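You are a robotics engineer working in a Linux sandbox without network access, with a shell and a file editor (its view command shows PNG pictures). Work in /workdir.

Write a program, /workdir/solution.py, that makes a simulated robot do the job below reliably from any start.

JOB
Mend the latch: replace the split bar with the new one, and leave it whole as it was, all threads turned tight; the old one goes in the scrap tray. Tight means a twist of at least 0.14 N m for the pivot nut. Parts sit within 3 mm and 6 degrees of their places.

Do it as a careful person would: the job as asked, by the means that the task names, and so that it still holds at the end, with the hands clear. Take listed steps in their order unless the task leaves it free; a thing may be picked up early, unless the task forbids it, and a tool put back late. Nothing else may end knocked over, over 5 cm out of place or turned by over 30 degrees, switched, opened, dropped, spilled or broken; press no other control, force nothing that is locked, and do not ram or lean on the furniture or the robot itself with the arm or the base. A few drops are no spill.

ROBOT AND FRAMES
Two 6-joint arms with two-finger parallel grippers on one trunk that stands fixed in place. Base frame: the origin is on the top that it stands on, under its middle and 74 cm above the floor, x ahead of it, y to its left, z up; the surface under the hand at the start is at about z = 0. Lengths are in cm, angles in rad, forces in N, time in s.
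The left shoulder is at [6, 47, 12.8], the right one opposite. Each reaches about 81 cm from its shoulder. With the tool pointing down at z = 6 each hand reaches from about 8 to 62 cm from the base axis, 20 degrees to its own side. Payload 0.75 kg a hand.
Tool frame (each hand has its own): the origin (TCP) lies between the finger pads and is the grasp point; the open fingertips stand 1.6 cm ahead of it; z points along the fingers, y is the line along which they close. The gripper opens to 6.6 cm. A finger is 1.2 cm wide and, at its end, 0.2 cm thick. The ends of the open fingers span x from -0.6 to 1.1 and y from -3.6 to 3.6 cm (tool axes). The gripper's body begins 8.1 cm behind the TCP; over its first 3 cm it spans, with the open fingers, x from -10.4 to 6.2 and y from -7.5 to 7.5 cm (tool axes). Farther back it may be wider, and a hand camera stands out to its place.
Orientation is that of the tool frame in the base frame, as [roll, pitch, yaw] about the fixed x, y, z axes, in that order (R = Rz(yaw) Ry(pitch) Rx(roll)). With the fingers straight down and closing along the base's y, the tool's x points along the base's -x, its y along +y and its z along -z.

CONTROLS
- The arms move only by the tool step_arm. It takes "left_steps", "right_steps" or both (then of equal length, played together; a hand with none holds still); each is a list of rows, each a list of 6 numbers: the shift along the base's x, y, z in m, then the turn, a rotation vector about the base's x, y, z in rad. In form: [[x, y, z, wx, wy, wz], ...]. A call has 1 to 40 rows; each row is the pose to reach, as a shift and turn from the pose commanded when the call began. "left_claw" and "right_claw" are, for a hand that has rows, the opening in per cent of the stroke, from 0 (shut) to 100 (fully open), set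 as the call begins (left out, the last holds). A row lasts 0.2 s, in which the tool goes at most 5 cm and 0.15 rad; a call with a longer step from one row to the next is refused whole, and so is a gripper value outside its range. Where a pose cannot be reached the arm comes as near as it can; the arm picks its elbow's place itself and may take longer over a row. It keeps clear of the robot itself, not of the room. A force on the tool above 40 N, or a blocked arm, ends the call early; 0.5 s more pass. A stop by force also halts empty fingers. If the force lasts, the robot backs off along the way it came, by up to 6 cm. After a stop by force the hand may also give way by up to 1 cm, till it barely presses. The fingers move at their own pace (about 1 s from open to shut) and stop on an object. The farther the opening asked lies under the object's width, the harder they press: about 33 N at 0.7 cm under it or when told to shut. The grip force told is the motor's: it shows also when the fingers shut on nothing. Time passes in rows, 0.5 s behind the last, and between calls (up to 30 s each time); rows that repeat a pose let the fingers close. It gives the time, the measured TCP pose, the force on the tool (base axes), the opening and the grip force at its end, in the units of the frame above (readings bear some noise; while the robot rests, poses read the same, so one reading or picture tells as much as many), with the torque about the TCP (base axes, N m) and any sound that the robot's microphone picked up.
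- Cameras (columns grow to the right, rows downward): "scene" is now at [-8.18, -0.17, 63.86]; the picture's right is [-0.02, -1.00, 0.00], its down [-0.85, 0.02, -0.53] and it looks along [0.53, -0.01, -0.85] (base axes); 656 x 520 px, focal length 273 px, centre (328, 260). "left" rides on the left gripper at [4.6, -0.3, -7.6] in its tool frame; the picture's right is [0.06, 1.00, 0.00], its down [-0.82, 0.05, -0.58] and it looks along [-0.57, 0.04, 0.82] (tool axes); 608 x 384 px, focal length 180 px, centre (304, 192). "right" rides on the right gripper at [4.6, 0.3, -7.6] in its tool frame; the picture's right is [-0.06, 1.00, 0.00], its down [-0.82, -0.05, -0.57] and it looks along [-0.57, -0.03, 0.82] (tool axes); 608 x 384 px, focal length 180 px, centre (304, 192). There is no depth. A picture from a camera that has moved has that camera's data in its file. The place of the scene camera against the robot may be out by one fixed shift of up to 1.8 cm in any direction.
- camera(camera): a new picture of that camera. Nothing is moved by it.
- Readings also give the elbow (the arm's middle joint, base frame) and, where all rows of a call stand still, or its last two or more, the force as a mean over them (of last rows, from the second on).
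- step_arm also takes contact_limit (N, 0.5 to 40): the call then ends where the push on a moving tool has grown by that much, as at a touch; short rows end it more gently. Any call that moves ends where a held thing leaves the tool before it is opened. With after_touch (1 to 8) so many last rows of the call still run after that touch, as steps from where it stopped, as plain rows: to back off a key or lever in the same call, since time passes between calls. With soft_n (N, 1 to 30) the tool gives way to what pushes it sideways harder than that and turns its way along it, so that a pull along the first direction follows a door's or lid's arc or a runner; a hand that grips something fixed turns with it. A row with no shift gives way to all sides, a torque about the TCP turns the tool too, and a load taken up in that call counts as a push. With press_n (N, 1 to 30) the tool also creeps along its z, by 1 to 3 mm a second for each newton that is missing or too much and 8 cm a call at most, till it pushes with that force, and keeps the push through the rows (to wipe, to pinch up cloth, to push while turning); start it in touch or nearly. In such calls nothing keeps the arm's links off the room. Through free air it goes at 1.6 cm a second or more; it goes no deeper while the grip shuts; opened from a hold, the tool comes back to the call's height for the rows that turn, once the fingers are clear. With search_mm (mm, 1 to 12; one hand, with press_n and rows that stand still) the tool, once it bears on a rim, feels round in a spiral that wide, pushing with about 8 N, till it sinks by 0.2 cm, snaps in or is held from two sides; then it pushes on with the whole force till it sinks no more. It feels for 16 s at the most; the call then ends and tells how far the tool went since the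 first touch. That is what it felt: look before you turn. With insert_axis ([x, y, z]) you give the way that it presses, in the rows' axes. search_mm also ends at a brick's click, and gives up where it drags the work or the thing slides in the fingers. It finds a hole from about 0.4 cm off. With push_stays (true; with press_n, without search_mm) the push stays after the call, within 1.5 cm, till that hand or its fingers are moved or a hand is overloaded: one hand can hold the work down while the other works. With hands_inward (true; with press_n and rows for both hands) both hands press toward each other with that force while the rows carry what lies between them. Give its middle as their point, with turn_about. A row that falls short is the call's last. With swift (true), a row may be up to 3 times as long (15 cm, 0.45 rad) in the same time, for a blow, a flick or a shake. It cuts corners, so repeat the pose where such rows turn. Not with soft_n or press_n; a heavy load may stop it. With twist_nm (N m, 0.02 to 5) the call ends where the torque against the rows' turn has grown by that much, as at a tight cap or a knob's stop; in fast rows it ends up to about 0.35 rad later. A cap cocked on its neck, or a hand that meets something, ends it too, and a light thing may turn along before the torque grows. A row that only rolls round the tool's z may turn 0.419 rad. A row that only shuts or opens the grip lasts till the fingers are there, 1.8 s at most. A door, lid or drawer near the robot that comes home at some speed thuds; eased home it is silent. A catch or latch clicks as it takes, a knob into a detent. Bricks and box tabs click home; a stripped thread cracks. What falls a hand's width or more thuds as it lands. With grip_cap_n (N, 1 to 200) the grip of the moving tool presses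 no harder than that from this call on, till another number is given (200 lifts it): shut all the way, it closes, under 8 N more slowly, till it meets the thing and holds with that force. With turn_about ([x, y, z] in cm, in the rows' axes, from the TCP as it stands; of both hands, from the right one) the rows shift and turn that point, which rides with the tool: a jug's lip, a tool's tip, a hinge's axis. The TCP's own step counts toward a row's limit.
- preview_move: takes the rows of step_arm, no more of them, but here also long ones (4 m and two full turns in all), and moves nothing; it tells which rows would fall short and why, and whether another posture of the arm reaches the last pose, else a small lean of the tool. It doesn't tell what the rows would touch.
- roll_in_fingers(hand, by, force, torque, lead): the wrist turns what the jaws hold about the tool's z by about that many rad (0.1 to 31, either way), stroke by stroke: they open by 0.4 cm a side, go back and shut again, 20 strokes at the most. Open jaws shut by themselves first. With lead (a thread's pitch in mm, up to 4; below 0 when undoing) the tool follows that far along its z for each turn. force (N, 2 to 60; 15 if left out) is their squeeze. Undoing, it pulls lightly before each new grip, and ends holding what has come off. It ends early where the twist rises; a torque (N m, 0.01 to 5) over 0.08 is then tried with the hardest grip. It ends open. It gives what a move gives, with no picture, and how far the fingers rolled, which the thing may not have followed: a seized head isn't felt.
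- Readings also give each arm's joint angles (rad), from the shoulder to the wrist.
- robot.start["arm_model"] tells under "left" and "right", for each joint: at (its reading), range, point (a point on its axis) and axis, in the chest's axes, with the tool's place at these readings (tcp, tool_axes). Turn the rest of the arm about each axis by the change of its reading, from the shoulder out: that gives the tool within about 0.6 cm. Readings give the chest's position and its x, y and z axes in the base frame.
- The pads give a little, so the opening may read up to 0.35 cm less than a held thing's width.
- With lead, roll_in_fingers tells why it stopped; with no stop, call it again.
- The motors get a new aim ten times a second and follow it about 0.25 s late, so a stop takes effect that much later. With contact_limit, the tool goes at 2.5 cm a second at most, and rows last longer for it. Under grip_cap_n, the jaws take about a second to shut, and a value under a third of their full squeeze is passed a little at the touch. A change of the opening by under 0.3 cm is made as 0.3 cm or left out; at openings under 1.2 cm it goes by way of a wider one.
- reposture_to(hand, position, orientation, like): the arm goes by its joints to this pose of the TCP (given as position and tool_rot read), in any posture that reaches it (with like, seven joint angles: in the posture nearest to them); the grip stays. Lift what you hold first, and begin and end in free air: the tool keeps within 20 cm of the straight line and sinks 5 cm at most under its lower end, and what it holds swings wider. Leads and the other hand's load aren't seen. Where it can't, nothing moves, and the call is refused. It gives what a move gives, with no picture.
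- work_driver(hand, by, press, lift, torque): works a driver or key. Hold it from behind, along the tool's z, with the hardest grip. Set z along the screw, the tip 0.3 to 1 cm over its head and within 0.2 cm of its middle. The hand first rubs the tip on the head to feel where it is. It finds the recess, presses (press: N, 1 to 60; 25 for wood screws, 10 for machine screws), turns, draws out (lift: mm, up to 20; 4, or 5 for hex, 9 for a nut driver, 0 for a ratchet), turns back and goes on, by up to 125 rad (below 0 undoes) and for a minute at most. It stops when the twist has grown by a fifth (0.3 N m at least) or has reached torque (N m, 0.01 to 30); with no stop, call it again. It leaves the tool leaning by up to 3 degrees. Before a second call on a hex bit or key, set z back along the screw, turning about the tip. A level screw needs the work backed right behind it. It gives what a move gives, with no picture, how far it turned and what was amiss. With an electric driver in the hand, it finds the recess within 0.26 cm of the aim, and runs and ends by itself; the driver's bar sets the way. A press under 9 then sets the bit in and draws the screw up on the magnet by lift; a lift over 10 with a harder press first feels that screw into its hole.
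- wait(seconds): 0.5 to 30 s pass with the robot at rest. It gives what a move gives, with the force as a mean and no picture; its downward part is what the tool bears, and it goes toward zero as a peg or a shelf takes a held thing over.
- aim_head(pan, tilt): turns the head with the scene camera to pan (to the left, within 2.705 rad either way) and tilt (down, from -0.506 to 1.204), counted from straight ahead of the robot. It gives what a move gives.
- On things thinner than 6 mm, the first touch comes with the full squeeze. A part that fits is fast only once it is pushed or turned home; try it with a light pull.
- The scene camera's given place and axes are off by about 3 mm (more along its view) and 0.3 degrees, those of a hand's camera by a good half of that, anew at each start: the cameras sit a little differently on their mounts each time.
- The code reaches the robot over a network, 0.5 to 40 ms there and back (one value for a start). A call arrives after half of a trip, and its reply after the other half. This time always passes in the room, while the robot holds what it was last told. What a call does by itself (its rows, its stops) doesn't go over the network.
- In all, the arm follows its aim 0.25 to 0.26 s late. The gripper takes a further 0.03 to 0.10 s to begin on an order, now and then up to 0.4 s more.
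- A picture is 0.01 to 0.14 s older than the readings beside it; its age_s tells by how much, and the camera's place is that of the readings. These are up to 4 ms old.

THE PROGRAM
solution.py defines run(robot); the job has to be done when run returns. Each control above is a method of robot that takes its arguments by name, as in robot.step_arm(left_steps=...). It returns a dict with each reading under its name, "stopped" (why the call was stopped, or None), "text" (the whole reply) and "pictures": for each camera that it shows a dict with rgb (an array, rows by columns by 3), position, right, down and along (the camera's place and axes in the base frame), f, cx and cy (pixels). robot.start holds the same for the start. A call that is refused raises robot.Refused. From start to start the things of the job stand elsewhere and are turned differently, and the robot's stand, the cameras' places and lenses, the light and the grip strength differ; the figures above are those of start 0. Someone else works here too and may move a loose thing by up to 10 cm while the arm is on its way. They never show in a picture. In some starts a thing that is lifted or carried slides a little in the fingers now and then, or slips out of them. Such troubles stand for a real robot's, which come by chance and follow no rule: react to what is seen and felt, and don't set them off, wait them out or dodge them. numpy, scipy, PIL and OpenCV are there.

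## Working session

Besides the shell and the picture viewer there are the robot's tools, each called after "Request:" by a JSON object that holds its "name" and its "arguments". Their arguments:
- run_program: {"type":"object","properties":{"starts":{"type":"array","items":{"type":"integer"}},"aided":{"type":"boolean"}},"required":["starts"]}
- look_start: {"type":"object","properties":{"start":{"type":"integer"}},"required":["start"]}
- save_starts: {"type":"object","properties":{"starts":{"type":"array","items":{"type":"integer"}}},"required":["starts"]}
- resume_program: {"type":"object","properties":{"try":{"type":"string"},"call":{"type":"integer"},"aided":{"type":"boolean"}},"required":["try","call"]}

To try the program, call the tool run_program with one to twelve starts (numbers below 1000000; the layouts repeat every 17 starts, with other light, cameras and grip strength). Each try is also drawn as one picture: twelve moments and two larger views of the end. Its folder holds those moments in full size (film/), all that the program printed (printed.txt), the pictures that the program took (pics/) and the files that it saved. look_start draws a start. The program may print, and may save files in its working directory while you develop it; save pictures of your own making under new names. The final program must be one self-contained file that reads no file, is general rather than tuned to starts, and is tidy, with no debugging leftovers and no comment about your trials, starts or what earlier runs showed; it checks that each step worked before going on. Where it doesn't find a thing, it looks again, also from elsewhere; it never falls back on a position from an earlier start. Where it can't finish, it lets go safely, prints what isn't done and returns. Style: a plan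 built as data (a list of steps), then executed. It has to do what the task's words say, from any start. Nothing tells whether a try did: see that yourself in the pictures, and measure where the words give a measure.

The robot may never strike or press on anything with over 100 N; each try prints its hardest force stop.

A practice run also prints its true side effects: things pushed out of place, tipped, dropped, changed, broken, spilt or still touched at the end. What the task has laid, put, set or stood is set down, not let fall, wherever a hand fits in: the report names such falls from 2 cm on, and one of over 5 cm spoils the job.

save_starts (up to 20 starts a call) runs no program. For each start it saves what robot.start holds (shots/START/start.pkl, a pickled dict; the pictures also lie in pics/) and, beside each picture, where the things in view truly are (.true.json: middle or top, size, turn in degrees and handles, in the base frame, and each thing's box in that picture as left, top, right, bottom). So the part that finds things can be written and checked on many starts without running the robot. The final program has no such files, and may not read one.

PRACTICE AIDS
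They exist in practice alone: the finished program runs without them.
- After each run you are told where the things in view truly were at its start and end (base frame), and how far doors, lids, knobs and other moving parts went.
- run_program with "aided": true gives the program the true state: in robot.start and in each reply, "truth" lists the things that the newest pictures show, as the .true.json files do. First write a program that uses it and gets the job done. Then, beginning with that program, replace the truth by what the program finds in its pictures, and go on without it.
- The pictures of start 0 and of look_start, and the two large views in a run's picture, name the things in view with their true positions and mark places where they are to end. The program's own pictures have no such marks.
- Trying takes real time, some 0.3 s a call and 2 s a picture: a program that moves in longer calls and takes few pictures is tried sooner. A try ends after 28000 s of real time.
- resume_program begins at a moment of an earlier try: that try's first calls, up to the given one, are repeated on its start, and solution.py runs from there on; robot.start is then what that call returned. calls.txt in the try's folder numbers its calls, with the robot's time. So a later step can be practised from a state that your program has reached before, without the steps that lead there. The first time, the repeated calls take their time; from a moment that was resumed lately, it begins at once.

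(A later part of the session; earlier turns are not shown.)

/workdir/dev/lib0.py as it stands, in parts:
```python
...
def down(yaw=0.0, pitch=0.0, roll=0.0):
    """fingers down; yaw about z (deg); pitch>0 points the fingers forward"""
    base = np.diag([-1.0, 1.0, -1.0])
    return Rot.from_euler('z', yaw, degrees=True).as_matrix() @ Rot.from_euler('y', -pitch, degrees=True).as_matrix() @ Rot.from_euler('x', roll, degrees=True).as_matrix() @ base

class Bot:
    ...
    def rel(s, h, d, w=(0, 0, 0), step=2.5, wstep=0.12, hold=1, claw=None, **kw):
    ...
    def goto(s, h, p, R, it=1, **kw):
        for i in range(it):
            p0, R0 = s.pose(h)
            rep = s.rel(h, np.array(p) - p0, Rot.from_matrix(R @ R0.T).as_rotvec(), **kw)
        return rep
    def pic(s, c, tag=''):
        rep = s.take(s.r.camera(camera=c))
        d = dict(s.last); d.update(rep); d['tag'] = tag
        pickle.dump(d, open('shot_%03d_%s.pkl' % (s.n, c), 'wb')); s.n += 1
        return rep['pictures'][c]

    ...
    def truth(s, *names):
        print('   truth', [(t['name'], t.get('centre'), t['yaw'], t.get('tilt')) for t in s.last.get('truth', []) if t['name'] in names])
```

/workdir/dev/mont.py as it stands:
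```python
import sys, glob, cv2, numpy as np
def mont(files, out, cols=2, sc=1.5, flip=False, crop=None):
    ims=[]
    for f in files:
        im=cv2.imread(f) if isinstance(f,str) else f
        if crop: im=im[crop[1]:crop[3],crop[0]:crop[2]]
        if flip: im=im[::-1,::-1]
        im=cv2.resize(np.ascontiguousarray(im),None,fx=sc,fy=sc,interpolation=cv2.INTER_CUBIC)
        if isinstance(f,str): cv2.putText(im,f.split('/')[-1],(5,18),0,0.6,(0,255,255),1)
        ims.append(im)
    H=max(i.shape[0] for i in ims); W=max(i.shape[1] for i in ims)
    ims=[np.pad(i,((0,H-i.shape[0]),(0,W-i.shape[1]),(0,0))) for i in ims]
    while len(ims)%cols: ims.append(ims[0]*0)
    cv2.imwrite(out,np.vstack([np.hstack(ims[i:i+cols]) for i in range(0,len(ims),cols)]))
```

```bash
cd /workdir; grep -E "truth|heard|stop [^N]" runs/005_start0/printed.txt | cut -c1-220; tail -48 runs/005_start0/printed.txt | head -32| cut -c1-220; python3 -c "
import sys; sys.path.insert(0,'dev')
from mont import *
f=sorted(glob.glob('runs/005_start0/pics/*_left.png'))
print(f)
mont(f[-14:-6]+f[-1:],'v/a.png',3,1.05,True)"
```

```text
   truth [('pivot nut', [37.7, 18.0, 5.5], -128.0, 0)]
   truth [('pivot nut', [37.7, 18.0, 5.6], 47.0, 0)]
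   truth [('pivot nut', [37.7, 18.0, 5.6], -135.0, 0)]
   truth [('pivot nut', [37.3, 17.9, 6.8], 43.0, 8)]
   truth [('pivot nut', [37.7, 18.0, 5.4], -164.0, 0)]
   truth [('pivot nut', [37.7, 18.0, 5.5], 15.0, 0)]
   truth [('pivot nut', [37.7, 18.0, 5.6], -164.0, 0)]
   truth [('pivot nut', [37.7, 18.0, 5.6], 16.0, 0)]
   truth [('pivot nut', [37.3, 17.9, 6.3], -166.0, 7)]
   truth [('pivot nut', [32.7, 17.9, 4.0], -27.0, 126)]
   truth [('pivot nut', [32.7, 17.9, 4.0], -27.0, 126)]
   truth [('pivot nut', [32.7, 17.9, 4.0], -27.0, 126)]
   truth [('pivot nut', [32.7, 17.9, 4.0], -27.0, 126)]
   truth [('pivot nut', [32.7, 17.9, 4.0], -27.0, 126)]
   truth [('pivot nut', [32.7, 17.9, 4.0], -27.0, 126)]
   truth [('pivot nut', [32.7, 17.9, 4.0], -27.0, 126)]
rel [0. 0. 0.] [0. 0. 0.] {} | t 328.1 p [38.24, 1.48, 5.2] r [-3.133, 0.002, -3.141] F [0.1, -0.4, 5.8] T [0.11, 0.15, -0.01] w 2.31 g 33.0 stop None ['heard: pop']
   truth [('latch staple', [38.3, 2.0, 3.6], -90.0, 1)]
   truth [('latch staple', [38.3, 2.0, 3.9], -90.0, 1)]
   truth [('latch staple', [38.3, 2.0, 4.2], -89.0, 1)]
   truth [('latch staple', [38.2, 2.1, 4.2], -90.0, 6)]
   truth [('latch staple', [38.2, 2.2, 4.8], -89.0, 3)]
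   truth [('latch staple', [38.3, 2.1, 5.5], -89.0, 3)]
rel [0. 0. 0.] [ 0.    0.   -3.11] {} | t 281.0 p [37.6, 17.46, 7.35] r [-3.136, -0.003, 1.574] F [2.6, -3.8, -1.7] T [-0.05, -0.06, 0.06] w 4.51 g 0.1 stop None []
rel [ 0.15 -0.11  0.05] [-0.003 -0.006 -0.003] {} | t 282.0 p [37.63, 17.44, 7.36] r [-3.138, -0.002, 1.564] F [1.7, -2.6, -1.1] T [0.09, 0.0, 0.04] w 4.51 g 0.0 stop None []
rel [ 0.12 -0.09  0.04] [-0.002 -0.004  0.007] {} | t 282.9 p [37.64, 17.44, 7.38] r [-3.138, -0.002, 1.564] F [-0.2, -0.5, -2.1] T [0.05, 0.0, -0.03] w 4.51 g 0.0 stop None []
rel [0. 0. 0.] [0. 0. 0.] {} | t 284.2 p [37.67, 17.48, 7.39] r [-3.14, 0.0, 1.566] F [-1.9, 1.6, -1.9] T [0.0, -0.1, -0.07] w 0.0 g 19.6 stop None []
rel [0.   0.   0.05] [0.   0.   3.11] {} | t 287.2 p [37.71, 17.38, 8.13] r [3.1, 0.04, -1.609] F [-4.0, 3.1, 0.0] T [0.09, 0.02, -0.06] w 0.0 g 20.5 stop None []
rel [0.  0.  0.9] [0. 0. 0.] {} | t 288.5 p [37.71, 17.4, 8.51] r [3.094, 0.045, -1.609] F [-3.0, 2.3, -2.1] T [-0.05, -0.09, -0.07] w 0.0 g 20.3 stop None []
   truth [('pivot nut', [32.7, 17.9, 4.0], -27.0, 126)]
rel [ 0.   0.  -0.9] [0. 0. 0.] {} | t 289.5 p [37.96, 17.14, 8.49] r [3.11, 0.031, -1.608] F [0.3, -0.6, 2.5] T [0.11, 0.07, -0.01] w 0.0 g 20.2 stop None []
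rel [0. 0. 0.] [0. 0. 0.] {} | t 290.8 p [37.96, 17.19, 8.36] r [3.11, 0.031, -1.608] F [1.8, -1.3, 2.5] T [0.04, 0.02, -0.06] w 4.53 g 0.0 stop None []
rel [0. 0. 0.] [ 0.    0.   -3.11] {} | t 293.1 p [37.94, 17.23, 7.52] r [3.14, 0.005, 1.576] F [4.9, -5.5, -0.2] T [0.08, -0.04, 0.02] w 4.53 g 0.2 stop None []
rel [-0.19  0.12 -0.06] [ 0.005  0.002 -0.005] {} | t 294.1 p [37.73, 17.53, 7.43] r [-3.14, -0.001, 1.564] F [0.9, -2.3, -0.7] T [0.0, -0.09, 0.05] w 4.53 g 0.1 stop None []
rel [ 0.02 -0.18  0.03] [-0.001 -0.002  0.007] {} | t 295.0 p [37.74, 17.53, 7.44] r [-3.14, -0.001, 1.564] F [1.0, -1.2, -2.5] T [0.09, 0.03, -0.05] w 4.53 g 0.1 stop None []
rel [0. 0. 0.] [0. 0. 0.] {} | t 296.3 p [37.75, 17.52, 7.47] r [-3.14, -0.001, 1.564] F [0.3, 0.1, -2.2] T [0.03, -0.02, -0.1] w 0.0 g 25.7 stop None []
rel [0.   0.   0.05] [0.   0.   3.11] {} | t 299.2 p [37.62, 17.39, 8.08] r [3.103, 0.038, -1.611] F [-4.3, 2.4, -1.0] T [0.04, 0.0, -0.13] w 0.0 g 25.5 stop None []
rel [0.  0.  0.9] [0. 0. 0.] {} | t 300.6 p [37.61, 17.45, 8.47] r [3.095, 0.045, -1.609] F [-2.9, 2.3, -2.6] T [-0.05, -0.06, -0.09] w 0.0 g 26.0 stop None []
   truth [('pivot nut', [32.7, 17.9, 4.0], -27.0, 126)]
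rel [ 0.   0.  -0.9] [0. 0. 0.] {} | t 301.5 p [37.87, 17.2, 8.38] r [3.111, 0.032, -1.607] F [1.3, -2.6, 2.1] T [0.11, 0.04, -0.11] w 0.0 g 26.0 stop None []
rel [0. 0. 0.] [0. 0. 0.] {} | t 302.9 p [37.86, 17.21, 8.36] r [3.111, 0.033, -1.607] F [0.2, -0.7, 1.6] T [0.03, -0.01, -0.08] w 4.49 g 0.1 stop None []
rel [0. 0. 0.] [ 0.    0.   -3.11] {} | t 305.2 p [37.77, 17.22, 7.58] r [3.137, 0.0, 1.572] F [3.1, -4.4, -0.8] T [-0.02, -0.12, 0.05] w 4.49 g 0.0 stop None []
rel [0. 0. 4.] [0. 0. 0.] {} | t 307.5 p [37.65, 17.36, 11.04] r [-3.135, -0.012, 1.573] F [-0.7, -0.3, -3.5] T [-0.01, -0.13, -0.03] w 4.49 g 0.1 stop None []
   truth [('pivot nut', [32.7, 17.9, 4.0], -27.0, 126)]
rel [ 0.05  0.64 -0.04] [-0.004 -0.015  1.569] {} | t 311.1 p [37.83, 18.19, 11.61] r [3.09, 0.01, 3.136] F [-2.5, 1.8, -1.0] T [0.05, -0.02, -0.09] w 4.49 g 0.2 stop None []
   truth [('pivot nut', [32.7, 17.9, 4.0], -27.0, 126)]
rel [-12.83   3.81  -3.61] [-0.052  0.01   0.005] {} | t 313.2 p [25.51, 21.94, 8.31] r [-3.14, 0.009, -3.128] F [4.5, -5.0, -0.2] T [0.07, 0.08, -0.07] w 4.49 g 0.0 stop None []
rel [-0.51  0.06 -0.31] [ 0.002  0.009 -0.014] {} | t 314.2 p [24.93, 21.89, 8.04] r [-3.14, 0.005, -3.138] F [3.7, -3.7, -0.8] T [-0.02, -0.1, 0.03] w 4.49 g 0.0 stop None []
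rel [ 0.07  0.11 -6.54] [ 0.002  0.005 -0.004] {'contact_limit': 6} | t 317.5 p [24.9, 21.83, 2.21] r [-3.129, 0.012, 3.138] F [-0.5, -0.3, 2.8] T [0.12, 0.03, 0.04] w 4.49 g 0.0 stop None []
   truth [('pivot nut', [32.7, 17.9, 4.0], -27.0, 126)]
rel [0. 0. 0.] [0. 0. 0.] {} | t 318.3 p [24.77, 21.9, 2.05] r [-3.131, 0.007, 3.135] F [-1.3, 0.6, 1.3] T [-0.11, 0.01, 0.04] w 5.28 g 0.0 stop None []
rel [0. 0. 6.] [0. 0. 0.] {} | t 319.6 p [24.45, 22.35, 7.31] r [3.129, -0.01, 3.136] F [-0.7, 0.4, -4.4] T [-0.09, 0.02, 0.02] w 5.28 g 0.0 stop None []
   truth [('pivot nut', [32.7, 17.9, 4.0], -27.0, 126)]
rel [13.25 -4.35  1.69] [-0.013 -0.01   0.006] {} | t 321.6 p [37.7, 17.56, 9.28] r [-3.134, 0.0, 3.14] F [-4.7, 4.1, -1.2] T [-0.03, -0.07, 0.05] w 6.6 g 0.0 stop None []
rel [  0.6  -15.96  -0.28] [ 0.008 -0.     0.002] {} | t 323.8 p [38.7, 1.84, 8.63] r [-3.141, 0.0, -3.14] F [-8.0, 11.1, -2.5] T [-0.1, -0.01, -0.06] w 4.6 g 0.1 stop None []
['runs/005_start0/pics/241_left.png', 'runs/005_start0/pics/243_left.png', 'runs/005_start0/pics/248_left.png', 'runs/005_start0/pics/251_left.png', 'runs/005_start0/pics/253_left.png', 'runs/005_start0/pics/256_left.png', 'runs/005_start0/pics/259_left.png', 'runs/005_start0/pics/261_left.png', 'runs/005_start0/pics/263_left.png', 'runs/005_start0/pics/265_left.png', 'runs/005_start0/pics/267_left.png', 'runs/005_start0/pics/269_left.png', 'runs/005_start0/pics/271_left.png', 'runs/005_start0/pics/274_left.png']
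```

View /workdir/v/a.png

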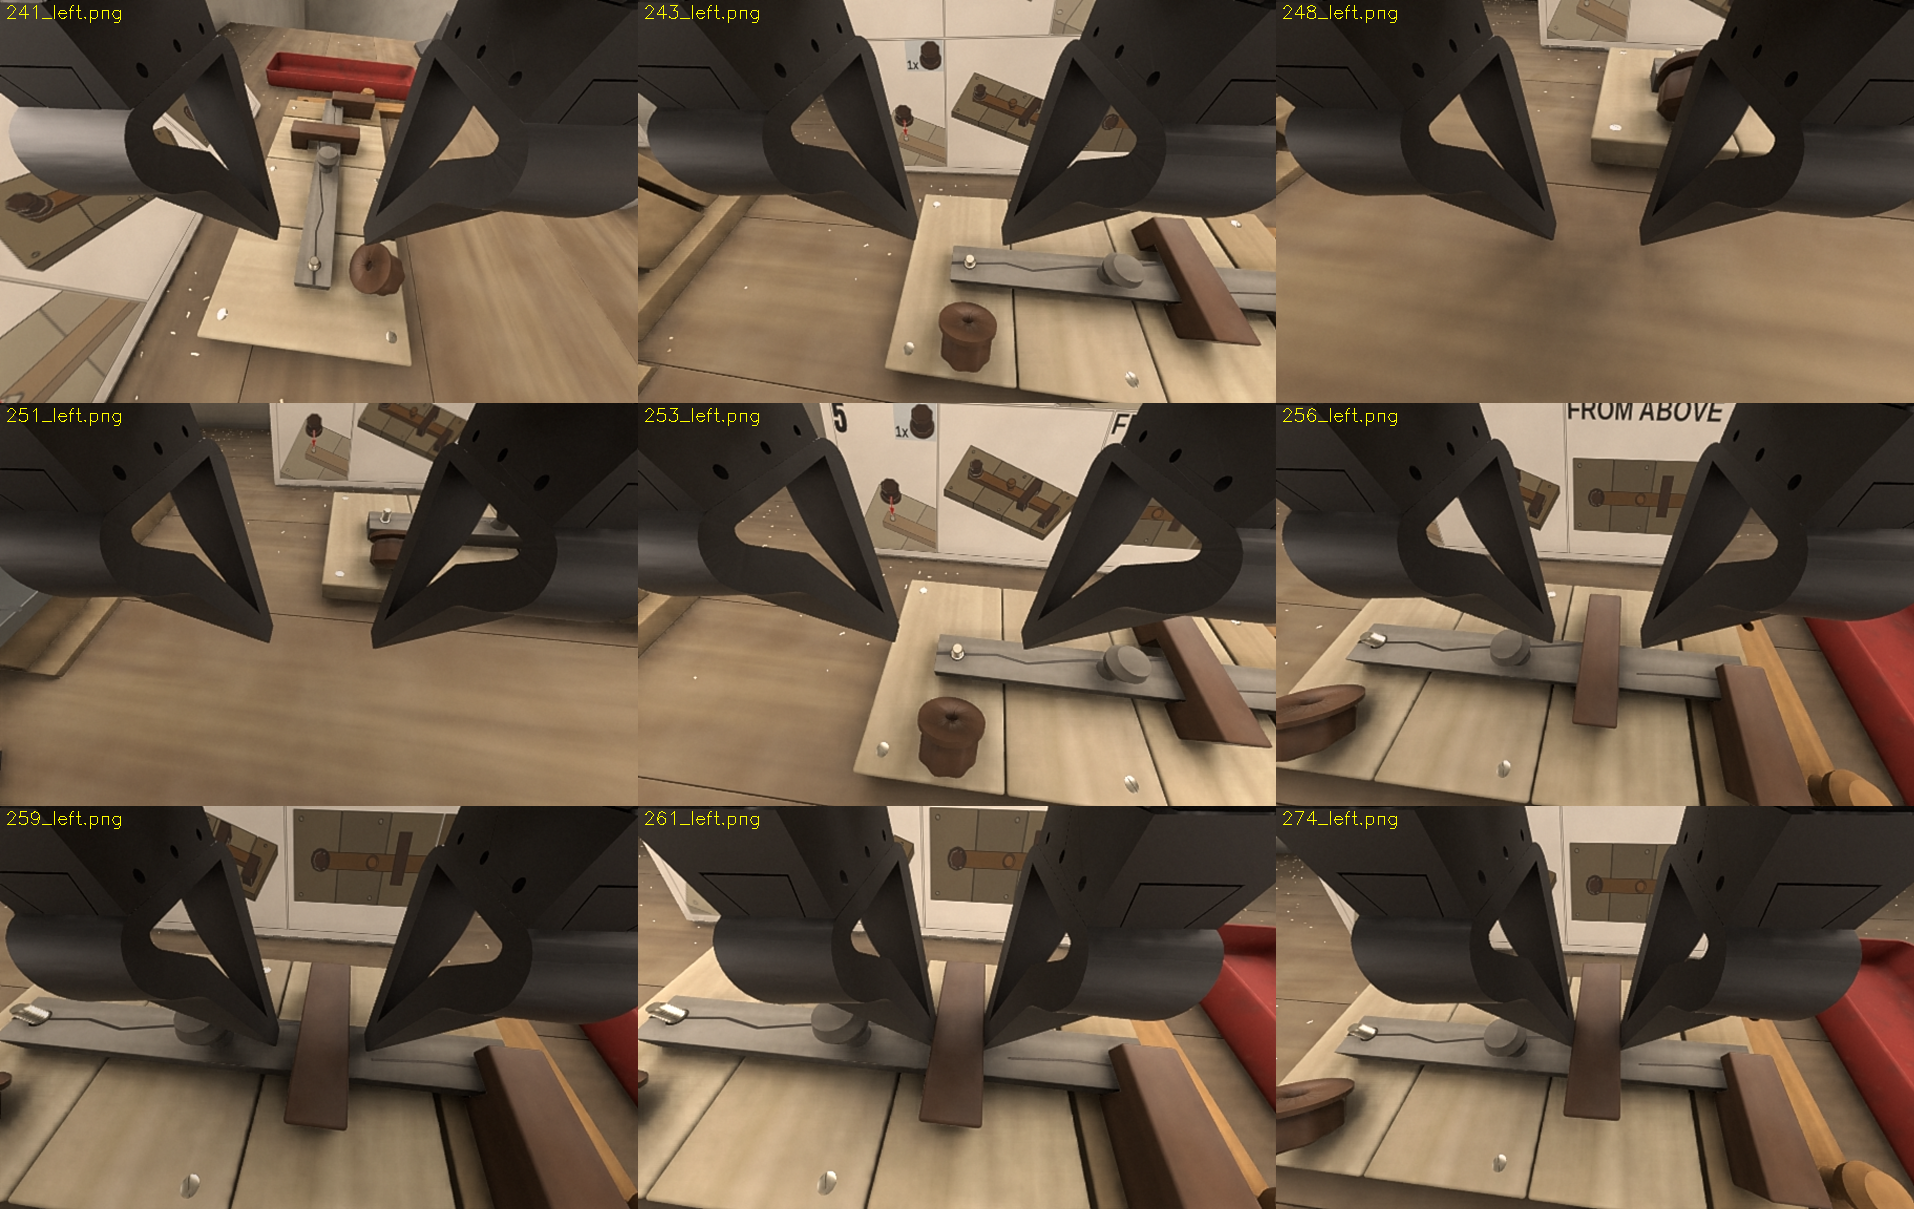

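```bash
cd /workdir; tail -2 runs/005_start0/calls.txt; cat > dev/e5.py <<'EOF'
def run(robot):
    b = Bot(robot); L='left'; Rr='right'
    b.rel(L, [0,0,5])
    b.goto(L, [25, 6, 14], down(0, 0, -50), it=2)
    b.goto(Rr, [25, -20, 12], down(90, 50), it=1)
    b.goto(Rr, [25, -5, 6], down(90, 75), it=2)
    b.pic(Rr); b.pic('scene')
    b.goto(Rr, [25, -2, 7], down(90, 85), it=2)
    b.pic(Rr)
    b.goto(Rr, [25, -20, 12], down(90, 50), it=1)
    b.goto(Rr, [25, -35, 25], down())
    b.goto(L, [22, 12, 8], down(0), it=2)
    b.pic(L)
    b.goto(L, [22, 12, 2.0], down(0), contact_limit=6)
    b.pic(L); b.truth('latch staple')
    b.rel(L, [0,0,0], claw=70, hold=0)
    b.rel(L, [0,0,5])
    b.pic(L); b.truth('latch staple')
    b.goto(L, [37.7, 11.5, 11], down(-90), it=2)
    b.pic(L)
    b.goto(L, [37.7, 11.5, 4.1], down(-90), it=2)
    b.pic(L)
    b.rel(L, [0,0,0], claw=0, hold=0)
    b.pic(L); b.truth('split bar')
    b.rel(L, [0,0,0.2], [0,0,np.radians(3.5)], wstep=0.02, turn_about=[0,6,0])
    b.pic(L); b.truth('split bar')
    b.rel(L, [0,0,0.2], [0,0,np.radians(3.5)], wstep=0.02, turn_about=[-0.35,6,0])
    b.pic(L); b.truth('split bar')
    for i in range(5):
        b.rel(L, [0,0,0.8], step=0.3)
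        b.pic(L); b.truth('split bar')
EOF
cat dev/lib0.py dev/e5.py > solution.py
```

```text
245 335.0 s step_arm
246 335.0 s camera
```

Request:
{"name": "resume_program", "arguments": {"try": "runs/005_start0", "call": 245, "aided": true}}

```text
start 0: the program ran to its end; ended at 381 s after 43 calls; force stops 0; side effects: latch old is still touched; picture: runs/006_start0/film.png
truly, at the start (base frame, cm): new bar middle [30.8, -11.5, 2.0], turned -176.0 degrees; latch staple middle [38.3, 2.0, 3.6], turned -90.0 degrees; latch keeper middle [35.0, -6.6, 3.6], turned -90.0 degrees; pivot nut middle [37.7, 18.0, 4.9], turned -90.0 degrees; split bar middle [37.7, 6.0, 4.2], turned -90.0 degrees; latch scrap top [36.7, -22.0, 0.4], turned -90.0 degrees; scrap tray middle [36.7, -22.0, 1.5], turned -90.0 degrees; latch leaflet middle [59.8, 11.9, 13.3], turned -89.0 degrees; front shoe middle [24.4, 47.1, 2.5], turned -90.0 degrees; shoe spring middle [26.3, 52.9, 1.4], turned -90.0 degrees; shoe spring middle [22.5, 52.9, 1.4], turned -90.0 degrees
truly, at the end (base frame, cm): new bar middle [30.8, -11.7, 2.0], turned -175.0 degrees; latch staple middle [22.1, 12.3, 1.4], turned -87.0 degrees; latch keeper middle [35.0, -6.6, 3.6], turned -90.0 degrees; pivot nut middle [32.7, 17.9, 4.0], turned -27.0 degrees; split bar middle [39.0, 6.3, 6.6], turned -82.0 degrees; latch scrap top [36.7, -22.0, 0.4], turned -90.0 degrees; latch leaflet middle [59.8, 11.9, 13.3], turned -89.0 degrees; scrap tray middle [36.7, -22.0, 1.5], turned -90.0 degrees; front shoe middle [24.4, 47.1, 2.5], turned -90.0 degrees; shoe spring middle [26.3, 52.9, 1.4], turned -90.0 degrees; shoe spring middle [22.5, 52.9, 1.4], turned -90.0 degrees
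h [('latch staple', [22.1, 12.3, 1.4], -87.0, 0)]
rel [15.65 -0.3   3.67] [-0.011  0.008 -1.567] {} | t 366.8 p [37.39, 11.06, 11.4] r [-3.088, 0.0, 1.571] F [-6.2, 6.1, -2.5] T [-0.09, -0.06, 0.1] w 4.6 g 0.1 stop None []
rel [ 0.31  0.44 -0.4 ] [ 0.    -0.054 -0.   ] {} | t 367.7 p [38.14, 11.41, 10.38] r [-3.131, -0.01, 1.564] F [7.6, -6.9, 0.2] T [0.02, 0.1, -0.09] w 4.6 g 0.1 stop None []
rel [-0.44  0.09 -6.28] [-0.01  -0.011  0.007] {} | t 369.1 p [37.85, 11.68, 5.34] r [3.128, 0.016, 1.574] F [0.9, -0.2, 2.8] T [0.02, 0.07, -0.02] w 4.6 g 0.1 stop None []
rel [-0.15 -0.18 -1.24] [ 0.016  0.014 -0.003] {} | t 370.0 p [37.86, 11.69, 4.18] r [3.135, 0.009, 1.578] F [1.6, -0.2, 2.1] T [0.08, 0.07, -0.09] w 4.6 g 0.1 stop None []
rel [0. 0. 0.] [0. 0. 0.] {} | t 371.0 p [37.81, 11.74, 4.1] r [3.133, -0.002, 1.578] F [0.6, 1.1, 3.5] T [0.04, 0.06, 0.0] w 2.75 g 33.1 stop None []
   truth [('split bar', [38.0, 6.0, 4.2], -88.0, 1)]
rel [0.  0.  0.2] [0.    0.    0.061] {'turn_about': [0, 6, 0]} | t 372.6 p [38.09, 11.76, 4.09] r [3.131, -0.002, 1.624] F [-2.0, 5.2, 0.5] T [-0.33, -0.11, -0.4] w 2.73 g 33.0 stop None []
   truth [('split bar', [38.5, 6.0, 4.2], -86.0, 1)]
rel [0.  0.  0.2] [0.    0.    0.061] {'turn_about': [-0.35, 6, 0]} | t 374.1 p [38.35, 11.88, 4.08] r [3.136, -0.007, 1.672] F [0.4, 3.4, 1.2] T [-0.08, 0.04, -0.73] w 2.75 g 33.4 stop None []
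   truth [('split bar', [39.1, 6.1, 4.2], -83.0, 1)]
rel [0.  0.  0.8] [0. 0. 0.] {} | t 375.5 p [38.37, 11.9, 4.33] r [3.138, -0.012, 1.676] F [-2.4, 5.9, -3.9] T [-0.19, -0.09, -0.58] w 2.75 g 32.9 stop None []
   truth [('split bar', [39.1, 6.1, 4.4], -83.0, 1)]
rel [0.  0.  0.8] [0. 0. 0.] {} | t 376.9 p [38.39, 11.9, 4.5] r [3.14, -0.016, 1.675] F [2.0, -0.5, -8.1] T [-0.3, -0.2, -0.59] w 2.75 g 33.5 stop None []
   truth [('split bar', [39.1, 6.1, 4.6], -83.0, 2)]
rel [0.  0.  0.8] [0. 0. 0.] {} | t 378.2 p [38.38, 11.89, 4.95] r [-3.14, -0.022, 1.677] F [5.2, -2.3, -9.0] T [-0.34, -0.22, -0.61] w 2.75 g 32.7 stop None []
   truth [('split bar', [39.1, 6.1, 5.0], -83.0, 2)]
rel [0.  0.  0.8] [0. 0. 0.] {} | t 379.6 p [38.38, 11.94, 5.87] r [-3.14, -0.023, 1.684] F [5.1, -2.5, -7.4] T [-0.3, -0.21, -0.33] w 2.73 g 33.0 stop None []
   truth [('split bar', [39.2, 6.2, 5.8], -83.0, 2)]
rel [0.  0.  0.8] [0. 0. 0.] {} | t 380.9 p [38.08, 12.1, 6.73] r [-3.129, -0.031, 1.695] F [1.2, -0.3, -3.6] T [0.04, -0.08, -0.08] w 2.73 g 33.2 stop None []
   truth [('split bar', [39.0, 6.3, 6.6], -82.0, 4)]
```

```bash
cd /workdir; head -24 runs/006_start0/printed.txt | cut -c1-200; tail -1 runs/006_start0/calls.txt; python3 -c "
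import sys; sys.path.insert(0,'dev')
from mont import *
f=sorted(glob.glob('runs/006_start0/pics/*_right.png'))[1:]+sorted(glob.glob('runs/006_start0/pics/*_left.png'))
print(f)
mont(f[:2]+f[-11:-10]+f[-9:-8]+f[-6:-5]+f[-1:],'v/a.png',2,1.55,True)"
```

```text
rel [0. 0. 5.] [0. 0. 0.] {} | t 336.2 p [38.15, 1.52, 13.1] r [3.14, -0.005, 3.138] F [-8.4, 12.1, -4.1] T [-0.04, -0.07, 0.0] w 2.29 g 32.8 stop None []
rel [-13.15   4.48   0.9 ] [-0.874 -0.003  0.006] {} | t 338.5 p [25.09, 5.78, 14.15] r [-2.276, -0.003, -3.131] F [4.3, -5.6, -0.4] T [0.03, 0.07, -0.04] w 2.29 g 32.7 stop None []
rel [-0.09  0.22 -0.15] [-0.007 -0.003 -0.011] {} | t 339.4 p [24.74, 5.81, 14.0] r [-2.264, -0.003, 3.138] F [3.2, -5.8, -1.0] T [0.0, -0.05, 0.05] w 2.29 g 32.6 stop None []
rel [  0.4   14.95 -13.33] [ 0.672 -0.687  1.461] {} | t 343.2 p [25.26, -19.98, 12.13] r [3.128, 0.876, -1.569] F [-2.0, 0.7, 1.2] T [-0.07, 0.02, -0.08] w 6.6 g 0.1 stop None []
rel [-0.26 14.98 -6.13] [ 0.433 -0.006 -0.014] {} | t 345.3 p [24.78, -5.31, 5.54] r [3.123, 1.292, -1.597] F [-2.4, -3.7, 2.6] T [-0.13, 0.03, 0.0] w 6.6 g 0.1 stop None []
rel [0.22 0.31 0.46] [ 0.017 -0.005  0.008] {} | t 346.2 p [24.86, -4.82, 6.01] r [3.138, 1.311, -1.567] F [-4.1, -3.0, 3.0] T [-0.1, -0.06, -0.1] w 6.6 g 0.0 stop None []
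rel [0.14 2.82 0.99] [ 0.173 -0.    -0.007] {} | t 347.5 p [25.4, -2.37, 7.07] r [3.072, 1.48, -1.646] F [-2.0, -3.1, 4.1] T [-0.14, 0.05, 0.0] w 6.6 g 0.0 stop None []
rel [-0.4   0.37 -0.07] [ 0.003 -0.006  0.006] {} | t 348.4 p [24.99, -1.96, 6.98] r [3.138, 1.485, -1.576] F [-1.5, -4.2, 4.1] T [-0.24, 0.06, -0.01] w 6.6 g 0.1 stop None []
rel [ 1.000e-02 -1.804e+01  5.020e+00] [-0.612  0.     0.002] {} | t 350.8 p [24.9, -19.71, 12.1] r [3.142, 0.888, -1.553] F [2.8, 2.9, -3.1] T [0.03, -0.13, -0.06] w 6.6 g 0.2 stop None []
rel [  0.1  -15.29  12.9 ] [-0.701  0.689 -1.473] {} | t 354.5 p [24.92, -34.91, 24.98] r [-3.122, -0.003, -3.126] F [-2.4, -2.5, -3.5] T [0.1, -0.01, 0.1] w 6.6 g 0.1 stop None []
rel [-2.71  6.05 -6.02] [ 0.88  -0.004  0.   ] {} | t 356.8 p [22.33, 12.59, 8.36] r [-3.137, -0.002, 3.14] F [-1.7, 6.3, -0.2] T [-0.11, -0.01, -0.09] w 2.29 g 33.0 stop None []
rel [-0.33 -0.59 -0.36] [ 0.005 -0.002  0.002] {} | t 357.7 p [21.95, 12.04, 7.94] r [3.138, 0.002, 3.135] F [-2.3, 6.3, -1.3] T [-0.09, -0.01, -0.06] w 2.29 g 33.3 stop None []
rel [ 0.05 -0.04 -5.94] [-0.004  0.002  0.007] {'contact_limit': 6} | t 361.0 p [22.09, 11.61, 3.03] r [-3.135, 0.007, 3.136] F [-1.0, 1.6, -0.3] T [-0.1, -0.09, 0.03] w 2.29 g 33.0 stop stopped in ro
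   truth [('latch staple', [22.1, 12.3, 1.4], -87.0, 0)]
rel [0. 0. 0.] [0. 0. 0.] {} | t 362.1 p [22.08, 11.62, 3.03] r [-3.135, 0.007, 3.136] F [-0.9, 1.4, 0.3] T [-0.1, 0.01, 0.04] w 4.6 g 0.0 stop None []
rel [0. 0. 5.] [0. 0. 0.] {} | t 363.2 p [22.05, 11.8, 7.33] r [3.129, -0.002, 3.138] F [-0.7, -0.5, -4.3] T [-0.09, 0.0, 0.04] w 4.6 g 0.0 stop None []
   truth [('latch staple', [22.1, 12.3, 1.4], -87.0, 0)]
rel [15.65 -0.3   3.67] [-0.011  0.008 -1.567] {} | t 366.8 p [37.39, 11.06, 11.4] r [-3.088, 0.0, 1.571] F [-6.2, 6.1, -2.5] T [-0.09, -0.06, 0.1] w 4.6 g 0.1 stop None []
rel [ 0.31  0.44 -0.4 ] [ 0.    -0.054 -0.   ] {} | t 367.7 p [38.14, 11.41, 10.38] r [-3.131, -0.01, 1.564] F [7.6, -6.9, 0.2] T [0.02, 0.1, -0.09] w 4.6 g 0.1 stop None []
rel [-0.44  0.09 -6.28] [-0.01  -0.011  0.007] {} | t 369.1 p [37.85, 11.68, 5.34] r [3.128, 0.016, 1.574] F [0.9, -0.2, 2.8] T [0.02, 0.07, -0.02] w 4.6 g 0.1 stop None []
rel [-0.15 -0.18 -1.24] [ 0.016  0.014 -0.003] {} | t 370.0 p [37.86, 11.69, 4.18] r [3.135, 0.009, 1.578] F [1.6, -0.2, 2.1] T [0.08, 0.07, -0.09] w 4.6 g 0.1 stop None []
rel [0. 0. 0.] [0. 0. 0.] {} | t 371.0 p [37.81, 11.74, 4.1] r [3.133, -0.002, 1.578] F [0.6, 1.1, 3.5] T [0.04, 0.06, 0.0] w 2.75 g 33.1 stop None []
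   truth [('split bar', [38.0, 6.0, 4.2], -88.0, 1)]
rel [0.  0.  0.2] [0.    0.    0.061] {'turn_about': [0, 6, 0]} | t 372.6 p [38.09, 11.76, 4.09] r [3.131, -0.002, 1.624] F [-2.0, 5.2, 0.5] T [-0.33, -0.11, -0.4] w 2.73 g 33.0 stop None []
288 381.0 s camera
['runs/006_start0/pics/291_right.png', 'runs/006_start0/pics/296_left.png', 'runs/006_start0/pics/298_left.png', 'runs/006_start0/pics/301_left.png', 'runs/006_start0/pics/305_left.png', 'runs/006_start0/pics/308_left.png', 'runs/006_start0/pics/310_left.png', 'runs/006_start0/pics/312_left.png', 'runs/006_start0/pics/314_left.png', 'runs/006_start0/pics/316_left.png', 'runs/006_start0/pics/318_left.png', 'runs/006_start0/pics/320_left.png', 'runs/006_start0/pics/322_left.png', 'runs/006_start0/pics/324_left.png']
```

View /workdir/v/a.png

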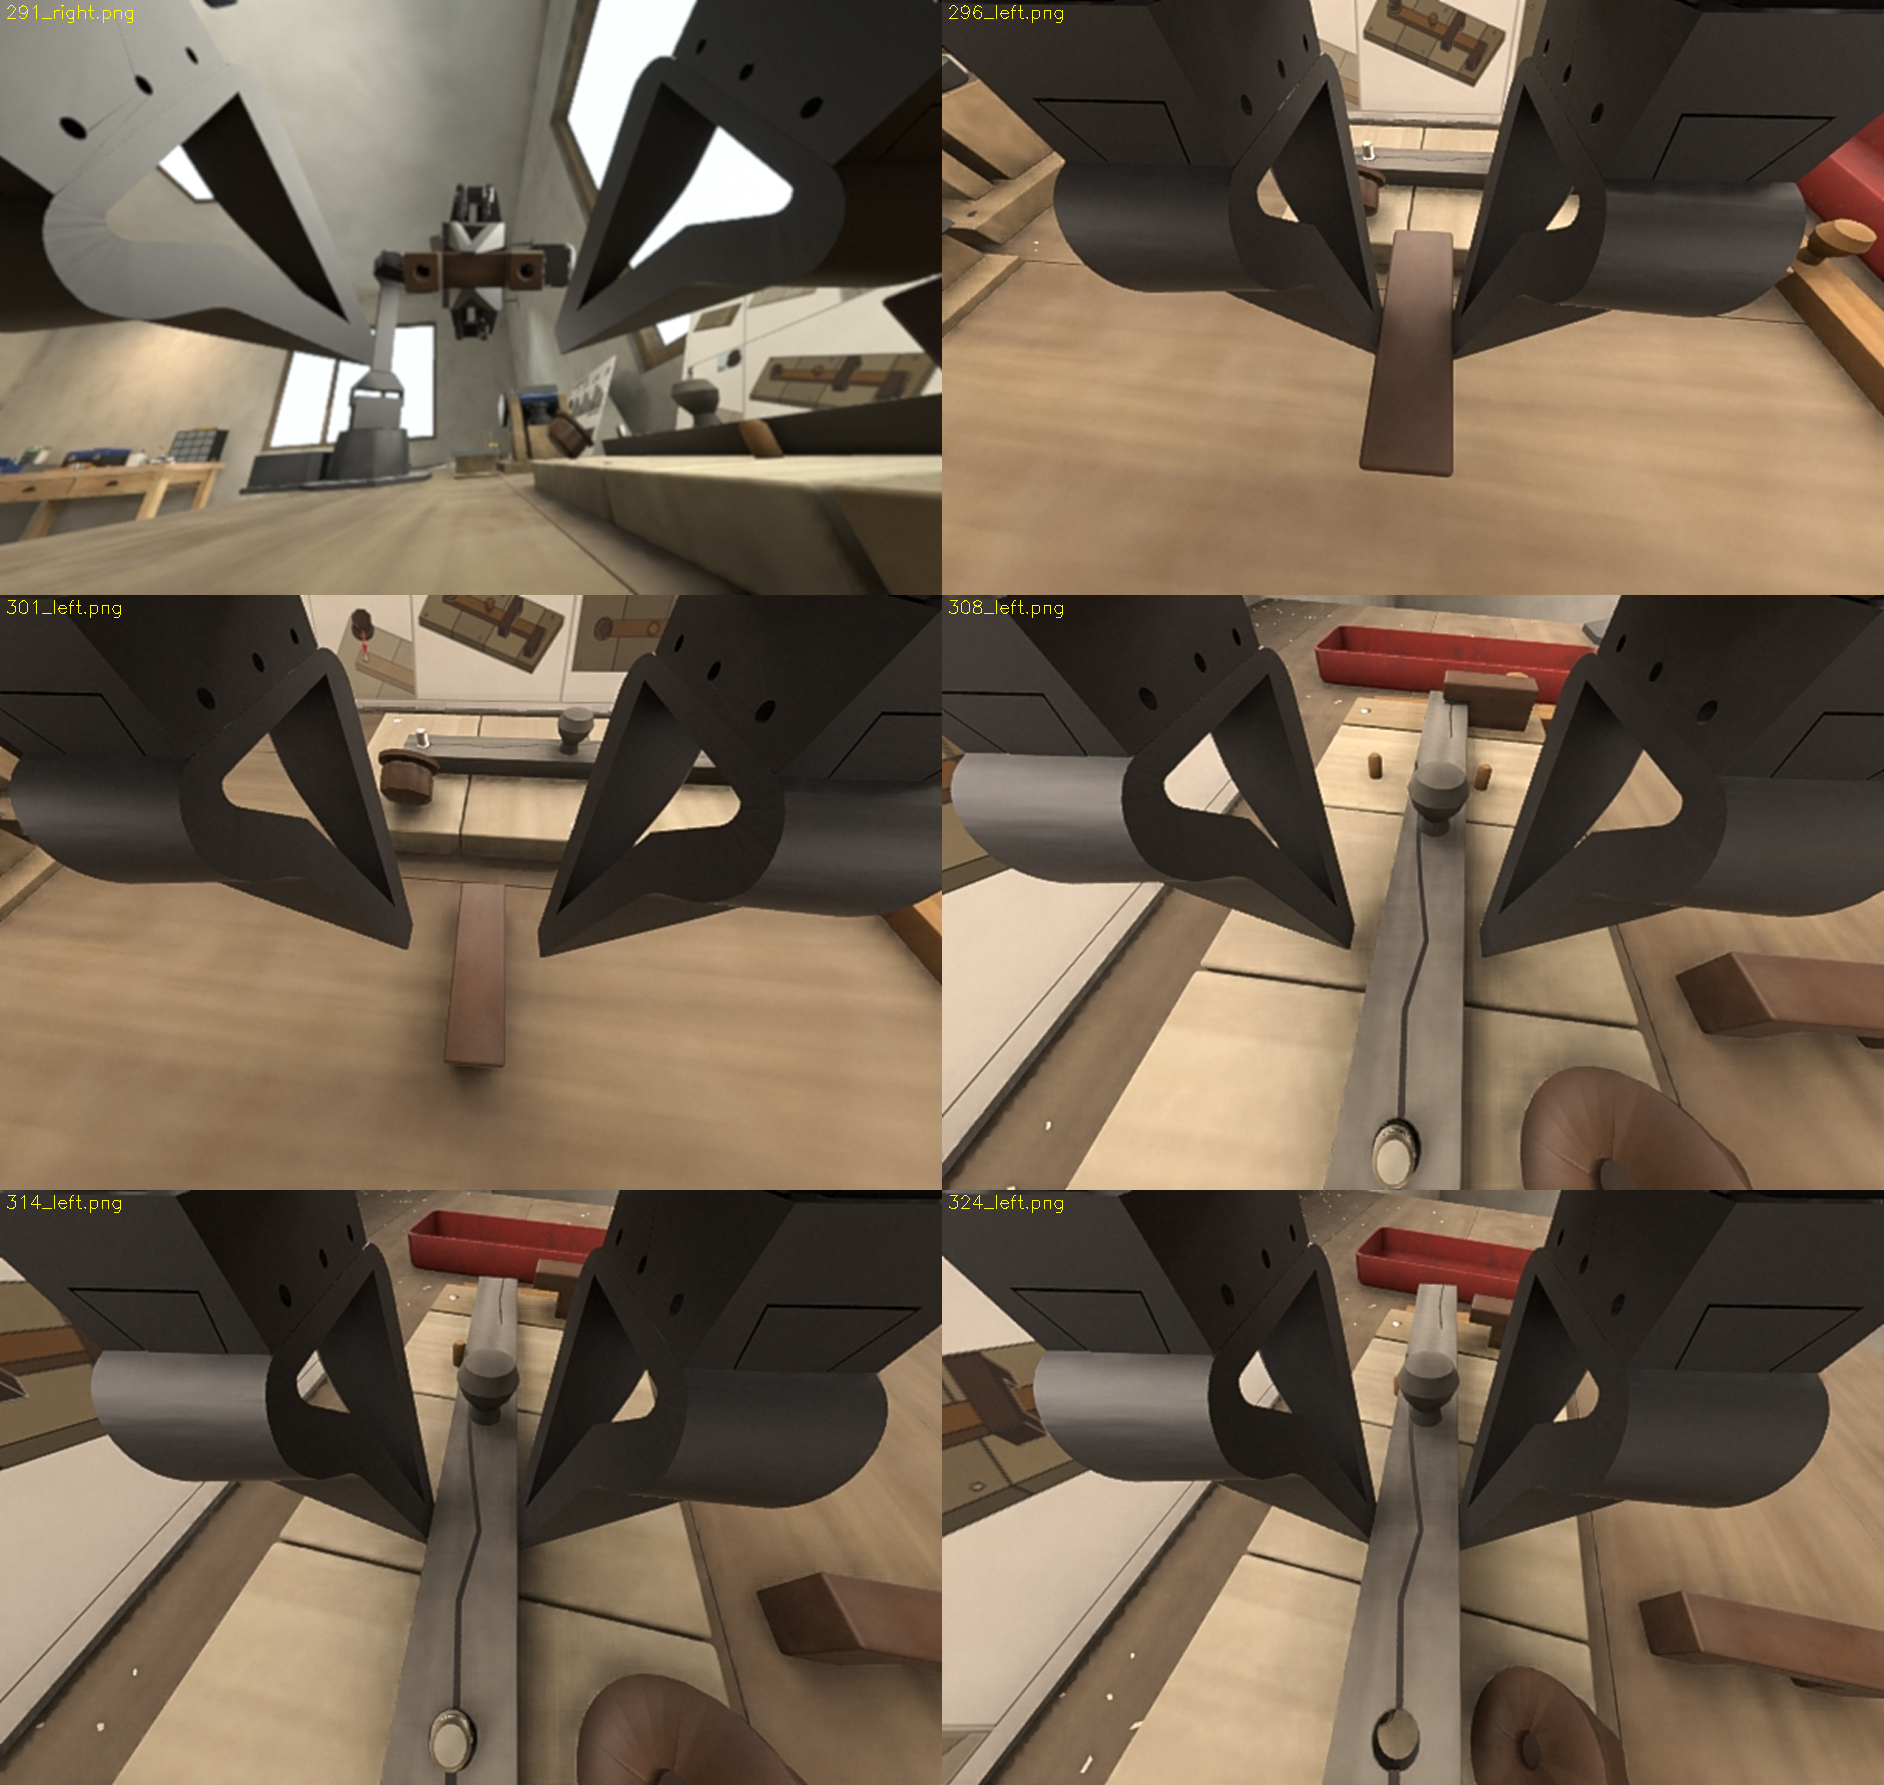

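```bash
cd /workdir; cat > dev/e6.py <<'EOF'
def run(robot):
    b = Bot(robot); L='left'; Rr='right'
    b.rel(L, [0,0,5])
    b.goto(L, [16, 9, 9], down(-90), it=2)
    b.pic(L); b.truth('split bar')
    b.goto(L, [16, 9, 1.0], down(-90), contact_limit=6)
    b.pic(L); b.truth('split bar')
    b.rel(L, [0,0,0], claw=70, hold=0)
    b.rel(L, [0,0,6])
    b.pic(L); b.truth('split bar')
    for p, R, c in [([37.7, 12, 12], down(-90), 100), ([37.7, 4, 9], down(-90), 100), ([37.7, 20, 9], down(-90), 100),
                 ([37.7, 8, 9], down(90), 100), ([37.7, 14, 8.5], down(90), 100), ([36, 2, 7], down(0), 100), ([40, 2, 9], down(0), 100),
                 ([36, 18, 9], down(0), 100), ([33, 8, 14], down(0), 100), ([28, 3, 5], down(0), 100),
                 ([28, 8, 20], down(0), 70), ([28, 8, 20], down(0), 45), ([28, 8, 20], down(0), 20), ([28, 8, 20], down(0), 0)]:
        b.goto(L, p, R, claw=c)
        b.pic(L)
    b.goto(L, [30, 20, 25], down(0, 80), claw=100)
    for c in (100, 70, 45, 20, 0):
        b.rel(L, [0,0,0], claw=c, hold=0); b.pic(L)
    b.goto(L, [25, 30, 25], down(0), claw=100)
    for p, R, c in [([37.7, -8, 12], down(90), 100), ([37.7, -3, 9], down(90), 100), ([36, -6, 10], down(0), 100), ([37, -11.5, 7], down(0), 100), 
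                    ([37, -11.5, 7], down(180), 100), ([30, -11.5, 14], down(90), 100), ([30, -22, 14], down(0), 100), ([30, -22, 20], down(0), 100)]:
        b.goto(Rr, p, R, claw=c)
        b.pic(Rr)
    b.goto(Rr, [30, -20, 25], down(0, 80), claw=100)
    for c in (100, 70, 45, 20, 0):
        b.rel(Rr, [0,0,0], claw=c, hold=0); b.pic(Rr)
    b.goto(Rr, [25, -35, 25], down(), claw=100)
    b.pic('scene')
    print(robot.preview_move(left_steps=[[0.12,-0.45,-0.2,0,0,0]])['text'])
EOF
sed -i 's/down(180)/down(-170)/' dev/e6.py
cat dev/lib0.py dev/e6.py > solution.py
```

```text
(no output)
```

Request:
{"name": "resume_program", "arguments": {"try": "runs/006_start0", "call": 287, "aided": true}}

```text
start 0: the program ran to its end; ended at 452 s after 79 calls; force stops 0; side effects: none; picture: runs/007_start0/film.png
truly, at the start (base frame, cm): new bar middle [30.8, -11.5, 2.0], turned -176.0 degrees; latch staple middle [38.3, 2.0, 3.6], turned -90.0 degrees; latch keeper middle [35.0, -6.6, 3.6], turned -90.0 degrees; pivot nut middle [37.7, 18.0, 4.9], turned -90.0 degrees; split bar middle [37.7, 6.0, 4.2], turned -90.0 degrees; latch scrap top [36.7, -22.0, 0.4], turned -90.0 degrees; scrap tray middle [36.7, -22.0, 1.5], turned -90.0 degrees; latch leaflet middle [59.8, 11.9, 13.3], turned -89.0 degrees; front shoe middle [24.4, 47.1, 2.5], turned -90.0 degrees; shoe spring middle [26.3, 52.9, 1.4], turned -90.0 degrees; shoe spring middle [22.5, 52.9, 1.4], turned -90.0 degrees
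truly, at the end (base frame, cm): new bar middle [30.8, -11.7, 2.0], turned -175.0 degrees; latch staple middle [22.1, 12.6, 1.4], turned -92.0 degrees; latch keeper middle [35.0, -6.6, 3.6], turned -90.0 degrees; pivot nut middle [32.7, 17.9, 4.0], turned -27.0 degrees; split bar middle [16.5, 3.3, 2.0], turned -87.0 degrees; latch scrap top [36.7, -22.0, 0.4], turned -90.0 degrees; latch leaflet middle [59.8, 11.9, 13.3], turned -89.0 degrees; scrap tray middle [36.7, -22.0, 1.5], turned -90.0 degrees; front shoe middle [24.4, 47.1, 2.5], turned -90.0 degrees; shoe spring middle [26.3, 52.9, 1.4], turned -90.0 degrees; shoe spring middle [22.5, 52.9, 1.4], turned -90.0 degrees
8 -2.48] [ 0.007 -0.021  0.01 ] {} | t 424.3 p [38.9, -3.76, 9.34] r [-3.138, 0.007, -1.576] F [-6.3, -14.5, 1.9] T [1.09, 0.12, 0.14] w 6.6 g 0.0 stop None []
rel [-2.9  -2.24  0.66] [-0.003  0.008 -1.566] {} | t 427.8 p [35.31, -5.16, 8.7] r [-3.098, -0.011, -3.128] F [4.3, 5.8, -1.5] T [0.04, -0.04, 0.08] w 6.6 g 0.1 stop None []
rel [ 1.69 -6.34 -1.7 ] [ 0.044 -0.011 -0.014] {} | t 429.2 p [36.63, -11.31, 7.37] r [3.138, 0.0, 3.141] F [5.4, 7.6, -0.8] T [-0.09, -0.03, -0.07] w 6.6 g 0.1 stop None []
rel [ 0.37 -0.19 -0.37] [-0.     0.005 -2.966] {} | t 433.6 p [36.83, -11.86, 7.85] r [3.117, 0.047, 0.957] F [-5.6, -6.2, -0.9] T [0.02, -0.09, 0.13] w 6.6 g 0.1 stop None []
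rel [-6.83  0.36  6.15] [ 0.012 -0.069 -2.528] {} | t 434.3 p [36.87, -11.81, 7.82] r [3.117, 0.047, 0.955] F [-5.6, -6.9, -0.8] T [0.05, -0.07, 0.02] w 6.6 g 0.1 stop None []
rel [ -6.87 -10.19   6.18] [0.037 0.053 2.185] {} | t 438.9 p [30.33, -21.53, 13.92] r [-3.119, -0.04, 3.126] F [4.4, 5.9, 0.4] T [0.03, 0.06, -0.07] w 6.6 g 0.0 stop None []
rel [-0.33 -0.47  6.08] [ 0.022 -0.04   0.015] {} | t 440.3 p [29.89, -22.31, 19.56] r [-3.133, -0.012, 3.137] F [0.7, 1.3, -3.2] T [0.12, -0.04, -0.08] w 6.6 g 0.0 stop None []
rel [0.11 2.31 5.44] [ 0.004 -1.408  0.01 ] {} | t 443.4 p [30.23, -20.03, 26.0] r [-3.072, 1.41, -3.051] F [0.3, 0.3, 2.6] T [-0.06, 0.15, 0.02] w 6.6 g 0.1 stop None []
rel [0. 0. 0.] [0. 0. 0.] {} | t 444.2 p [30.23, -20.03, 25.99] r [-3.07, 1.41, -3.047] F [0.8, -0.3, 3.5] T [-0.06, 0.1, 0.06] w 6.6 g 0.0 stop None []
rel [0. 0. 0.] [0. 0. 0.] {} | t 445.7 p [30.2, -20.07, 25.91] r [-3.053, 1.409, -3.03] F [0.0, 0.3, 2.4] T [-0.06, 0.04, -0.12] w 4.6 g 0.0 stop None []
rel [0. 0. 0.] [0. 0. 0.] {} | t 446.7 p [30.24, -20.01, 26.01] r [-3.049, 1.414, -3.023] F [-0.3, 0.9, 2.3] T [-0.08, 0.13, 0.08] w 2.99 g 0.0 stop None []
rel [0. 0. 0.] [0. 0. 0.] {} | t 447.6 p [30.24, -20.03, 25.93] r [-3.033, 1.415, -3.011] F [1.0, -0.4, 2.7] T [-0.08, 0.02, 0.11] w 1.3 g 0.2 stop None []
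rel [0. 0. 0.] [0. 0. 0.] {} | t 448.6 p [30.21, -20.03, 25.87] r [-3.024, 1.414, -3.002] F [0.3, 1.6, 0.7] T [-0.06, 0.03, -0.07] w 0.0 g 25.5 stop None []
rel [ -5.21 -14.97  -0.87] [-1.000e-03  1.415e+00 -3.200e-02] {} | t 451.8 p [24.68, -35.03, 24.74] r [-3.141, -0.005, 3.13] F [-2.6, -1.1, -4.0] T [-0.01, -0.1, -0.07] w 6.6 g 0.1 stop None []
left hand would fall short: row 1 (row 1: the arm is stretched; short by 37.9 cm and 0.0 rad; no clear posture reaches the last pose from here)
```

```bash
cd /workdir; grep -vE "stop None \[\]" runs/007_start0/printed.txt | cut -c1-420; python3 -c "
import sys; sys.path.insert(0,'dev')
from mont import *
f=sorted(glob.glob('runs/007_start0/shot*.pkl'))
import pickle
ims=[]
for i,x in enumerate(f):
    im=list(pickle.load(open(x,'rb'))['pictures'].values())[0]['rgb'][::-1,::-1,::-1].copy()[:384,:608]
    cv2.putText(im,str(i),(5,20),0,0.7,(0,255,255),2); ims.append(im)
mont(ims[3:15],'v/a.png',3,1.05); mont(ims[17:30],'v/b.png',3,1.05)"
```

```text
   truth [('split bar', [16.1, 3.3, 8.7], -88.0, 5)]
rel [ 0.24  0.04 -8.17] [0.007 0.004 0.004] {'contact_limit': 6} | t 390.0 p [16.02, 8.84, 1.98] r [3.133, 0.028, 1.569] F [-0.6, 0.0, 1.2] T [-0.09, 0.02, -0.07] w 2.71 g 32.5 stop stopped in row 5 (left hand): the force on the tool changed by as much as was asked; the commanded pose now lies on the row's line, as far along as the tool got ["stopped in row 5 (left hand): the force on the tool changed by as much as w
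   truth [('split bar', [16.6, 3.3, 2.0], -87.0, 1)]
   truth [('split bar', [16.5, 3.3, 2.0], -87.0, 0)]
left hand would fall short: row 1 (row 1: the arm is stretched; short by 37.9 cm and 0.0 rad; no clear posture reaches the last pose from here)
```

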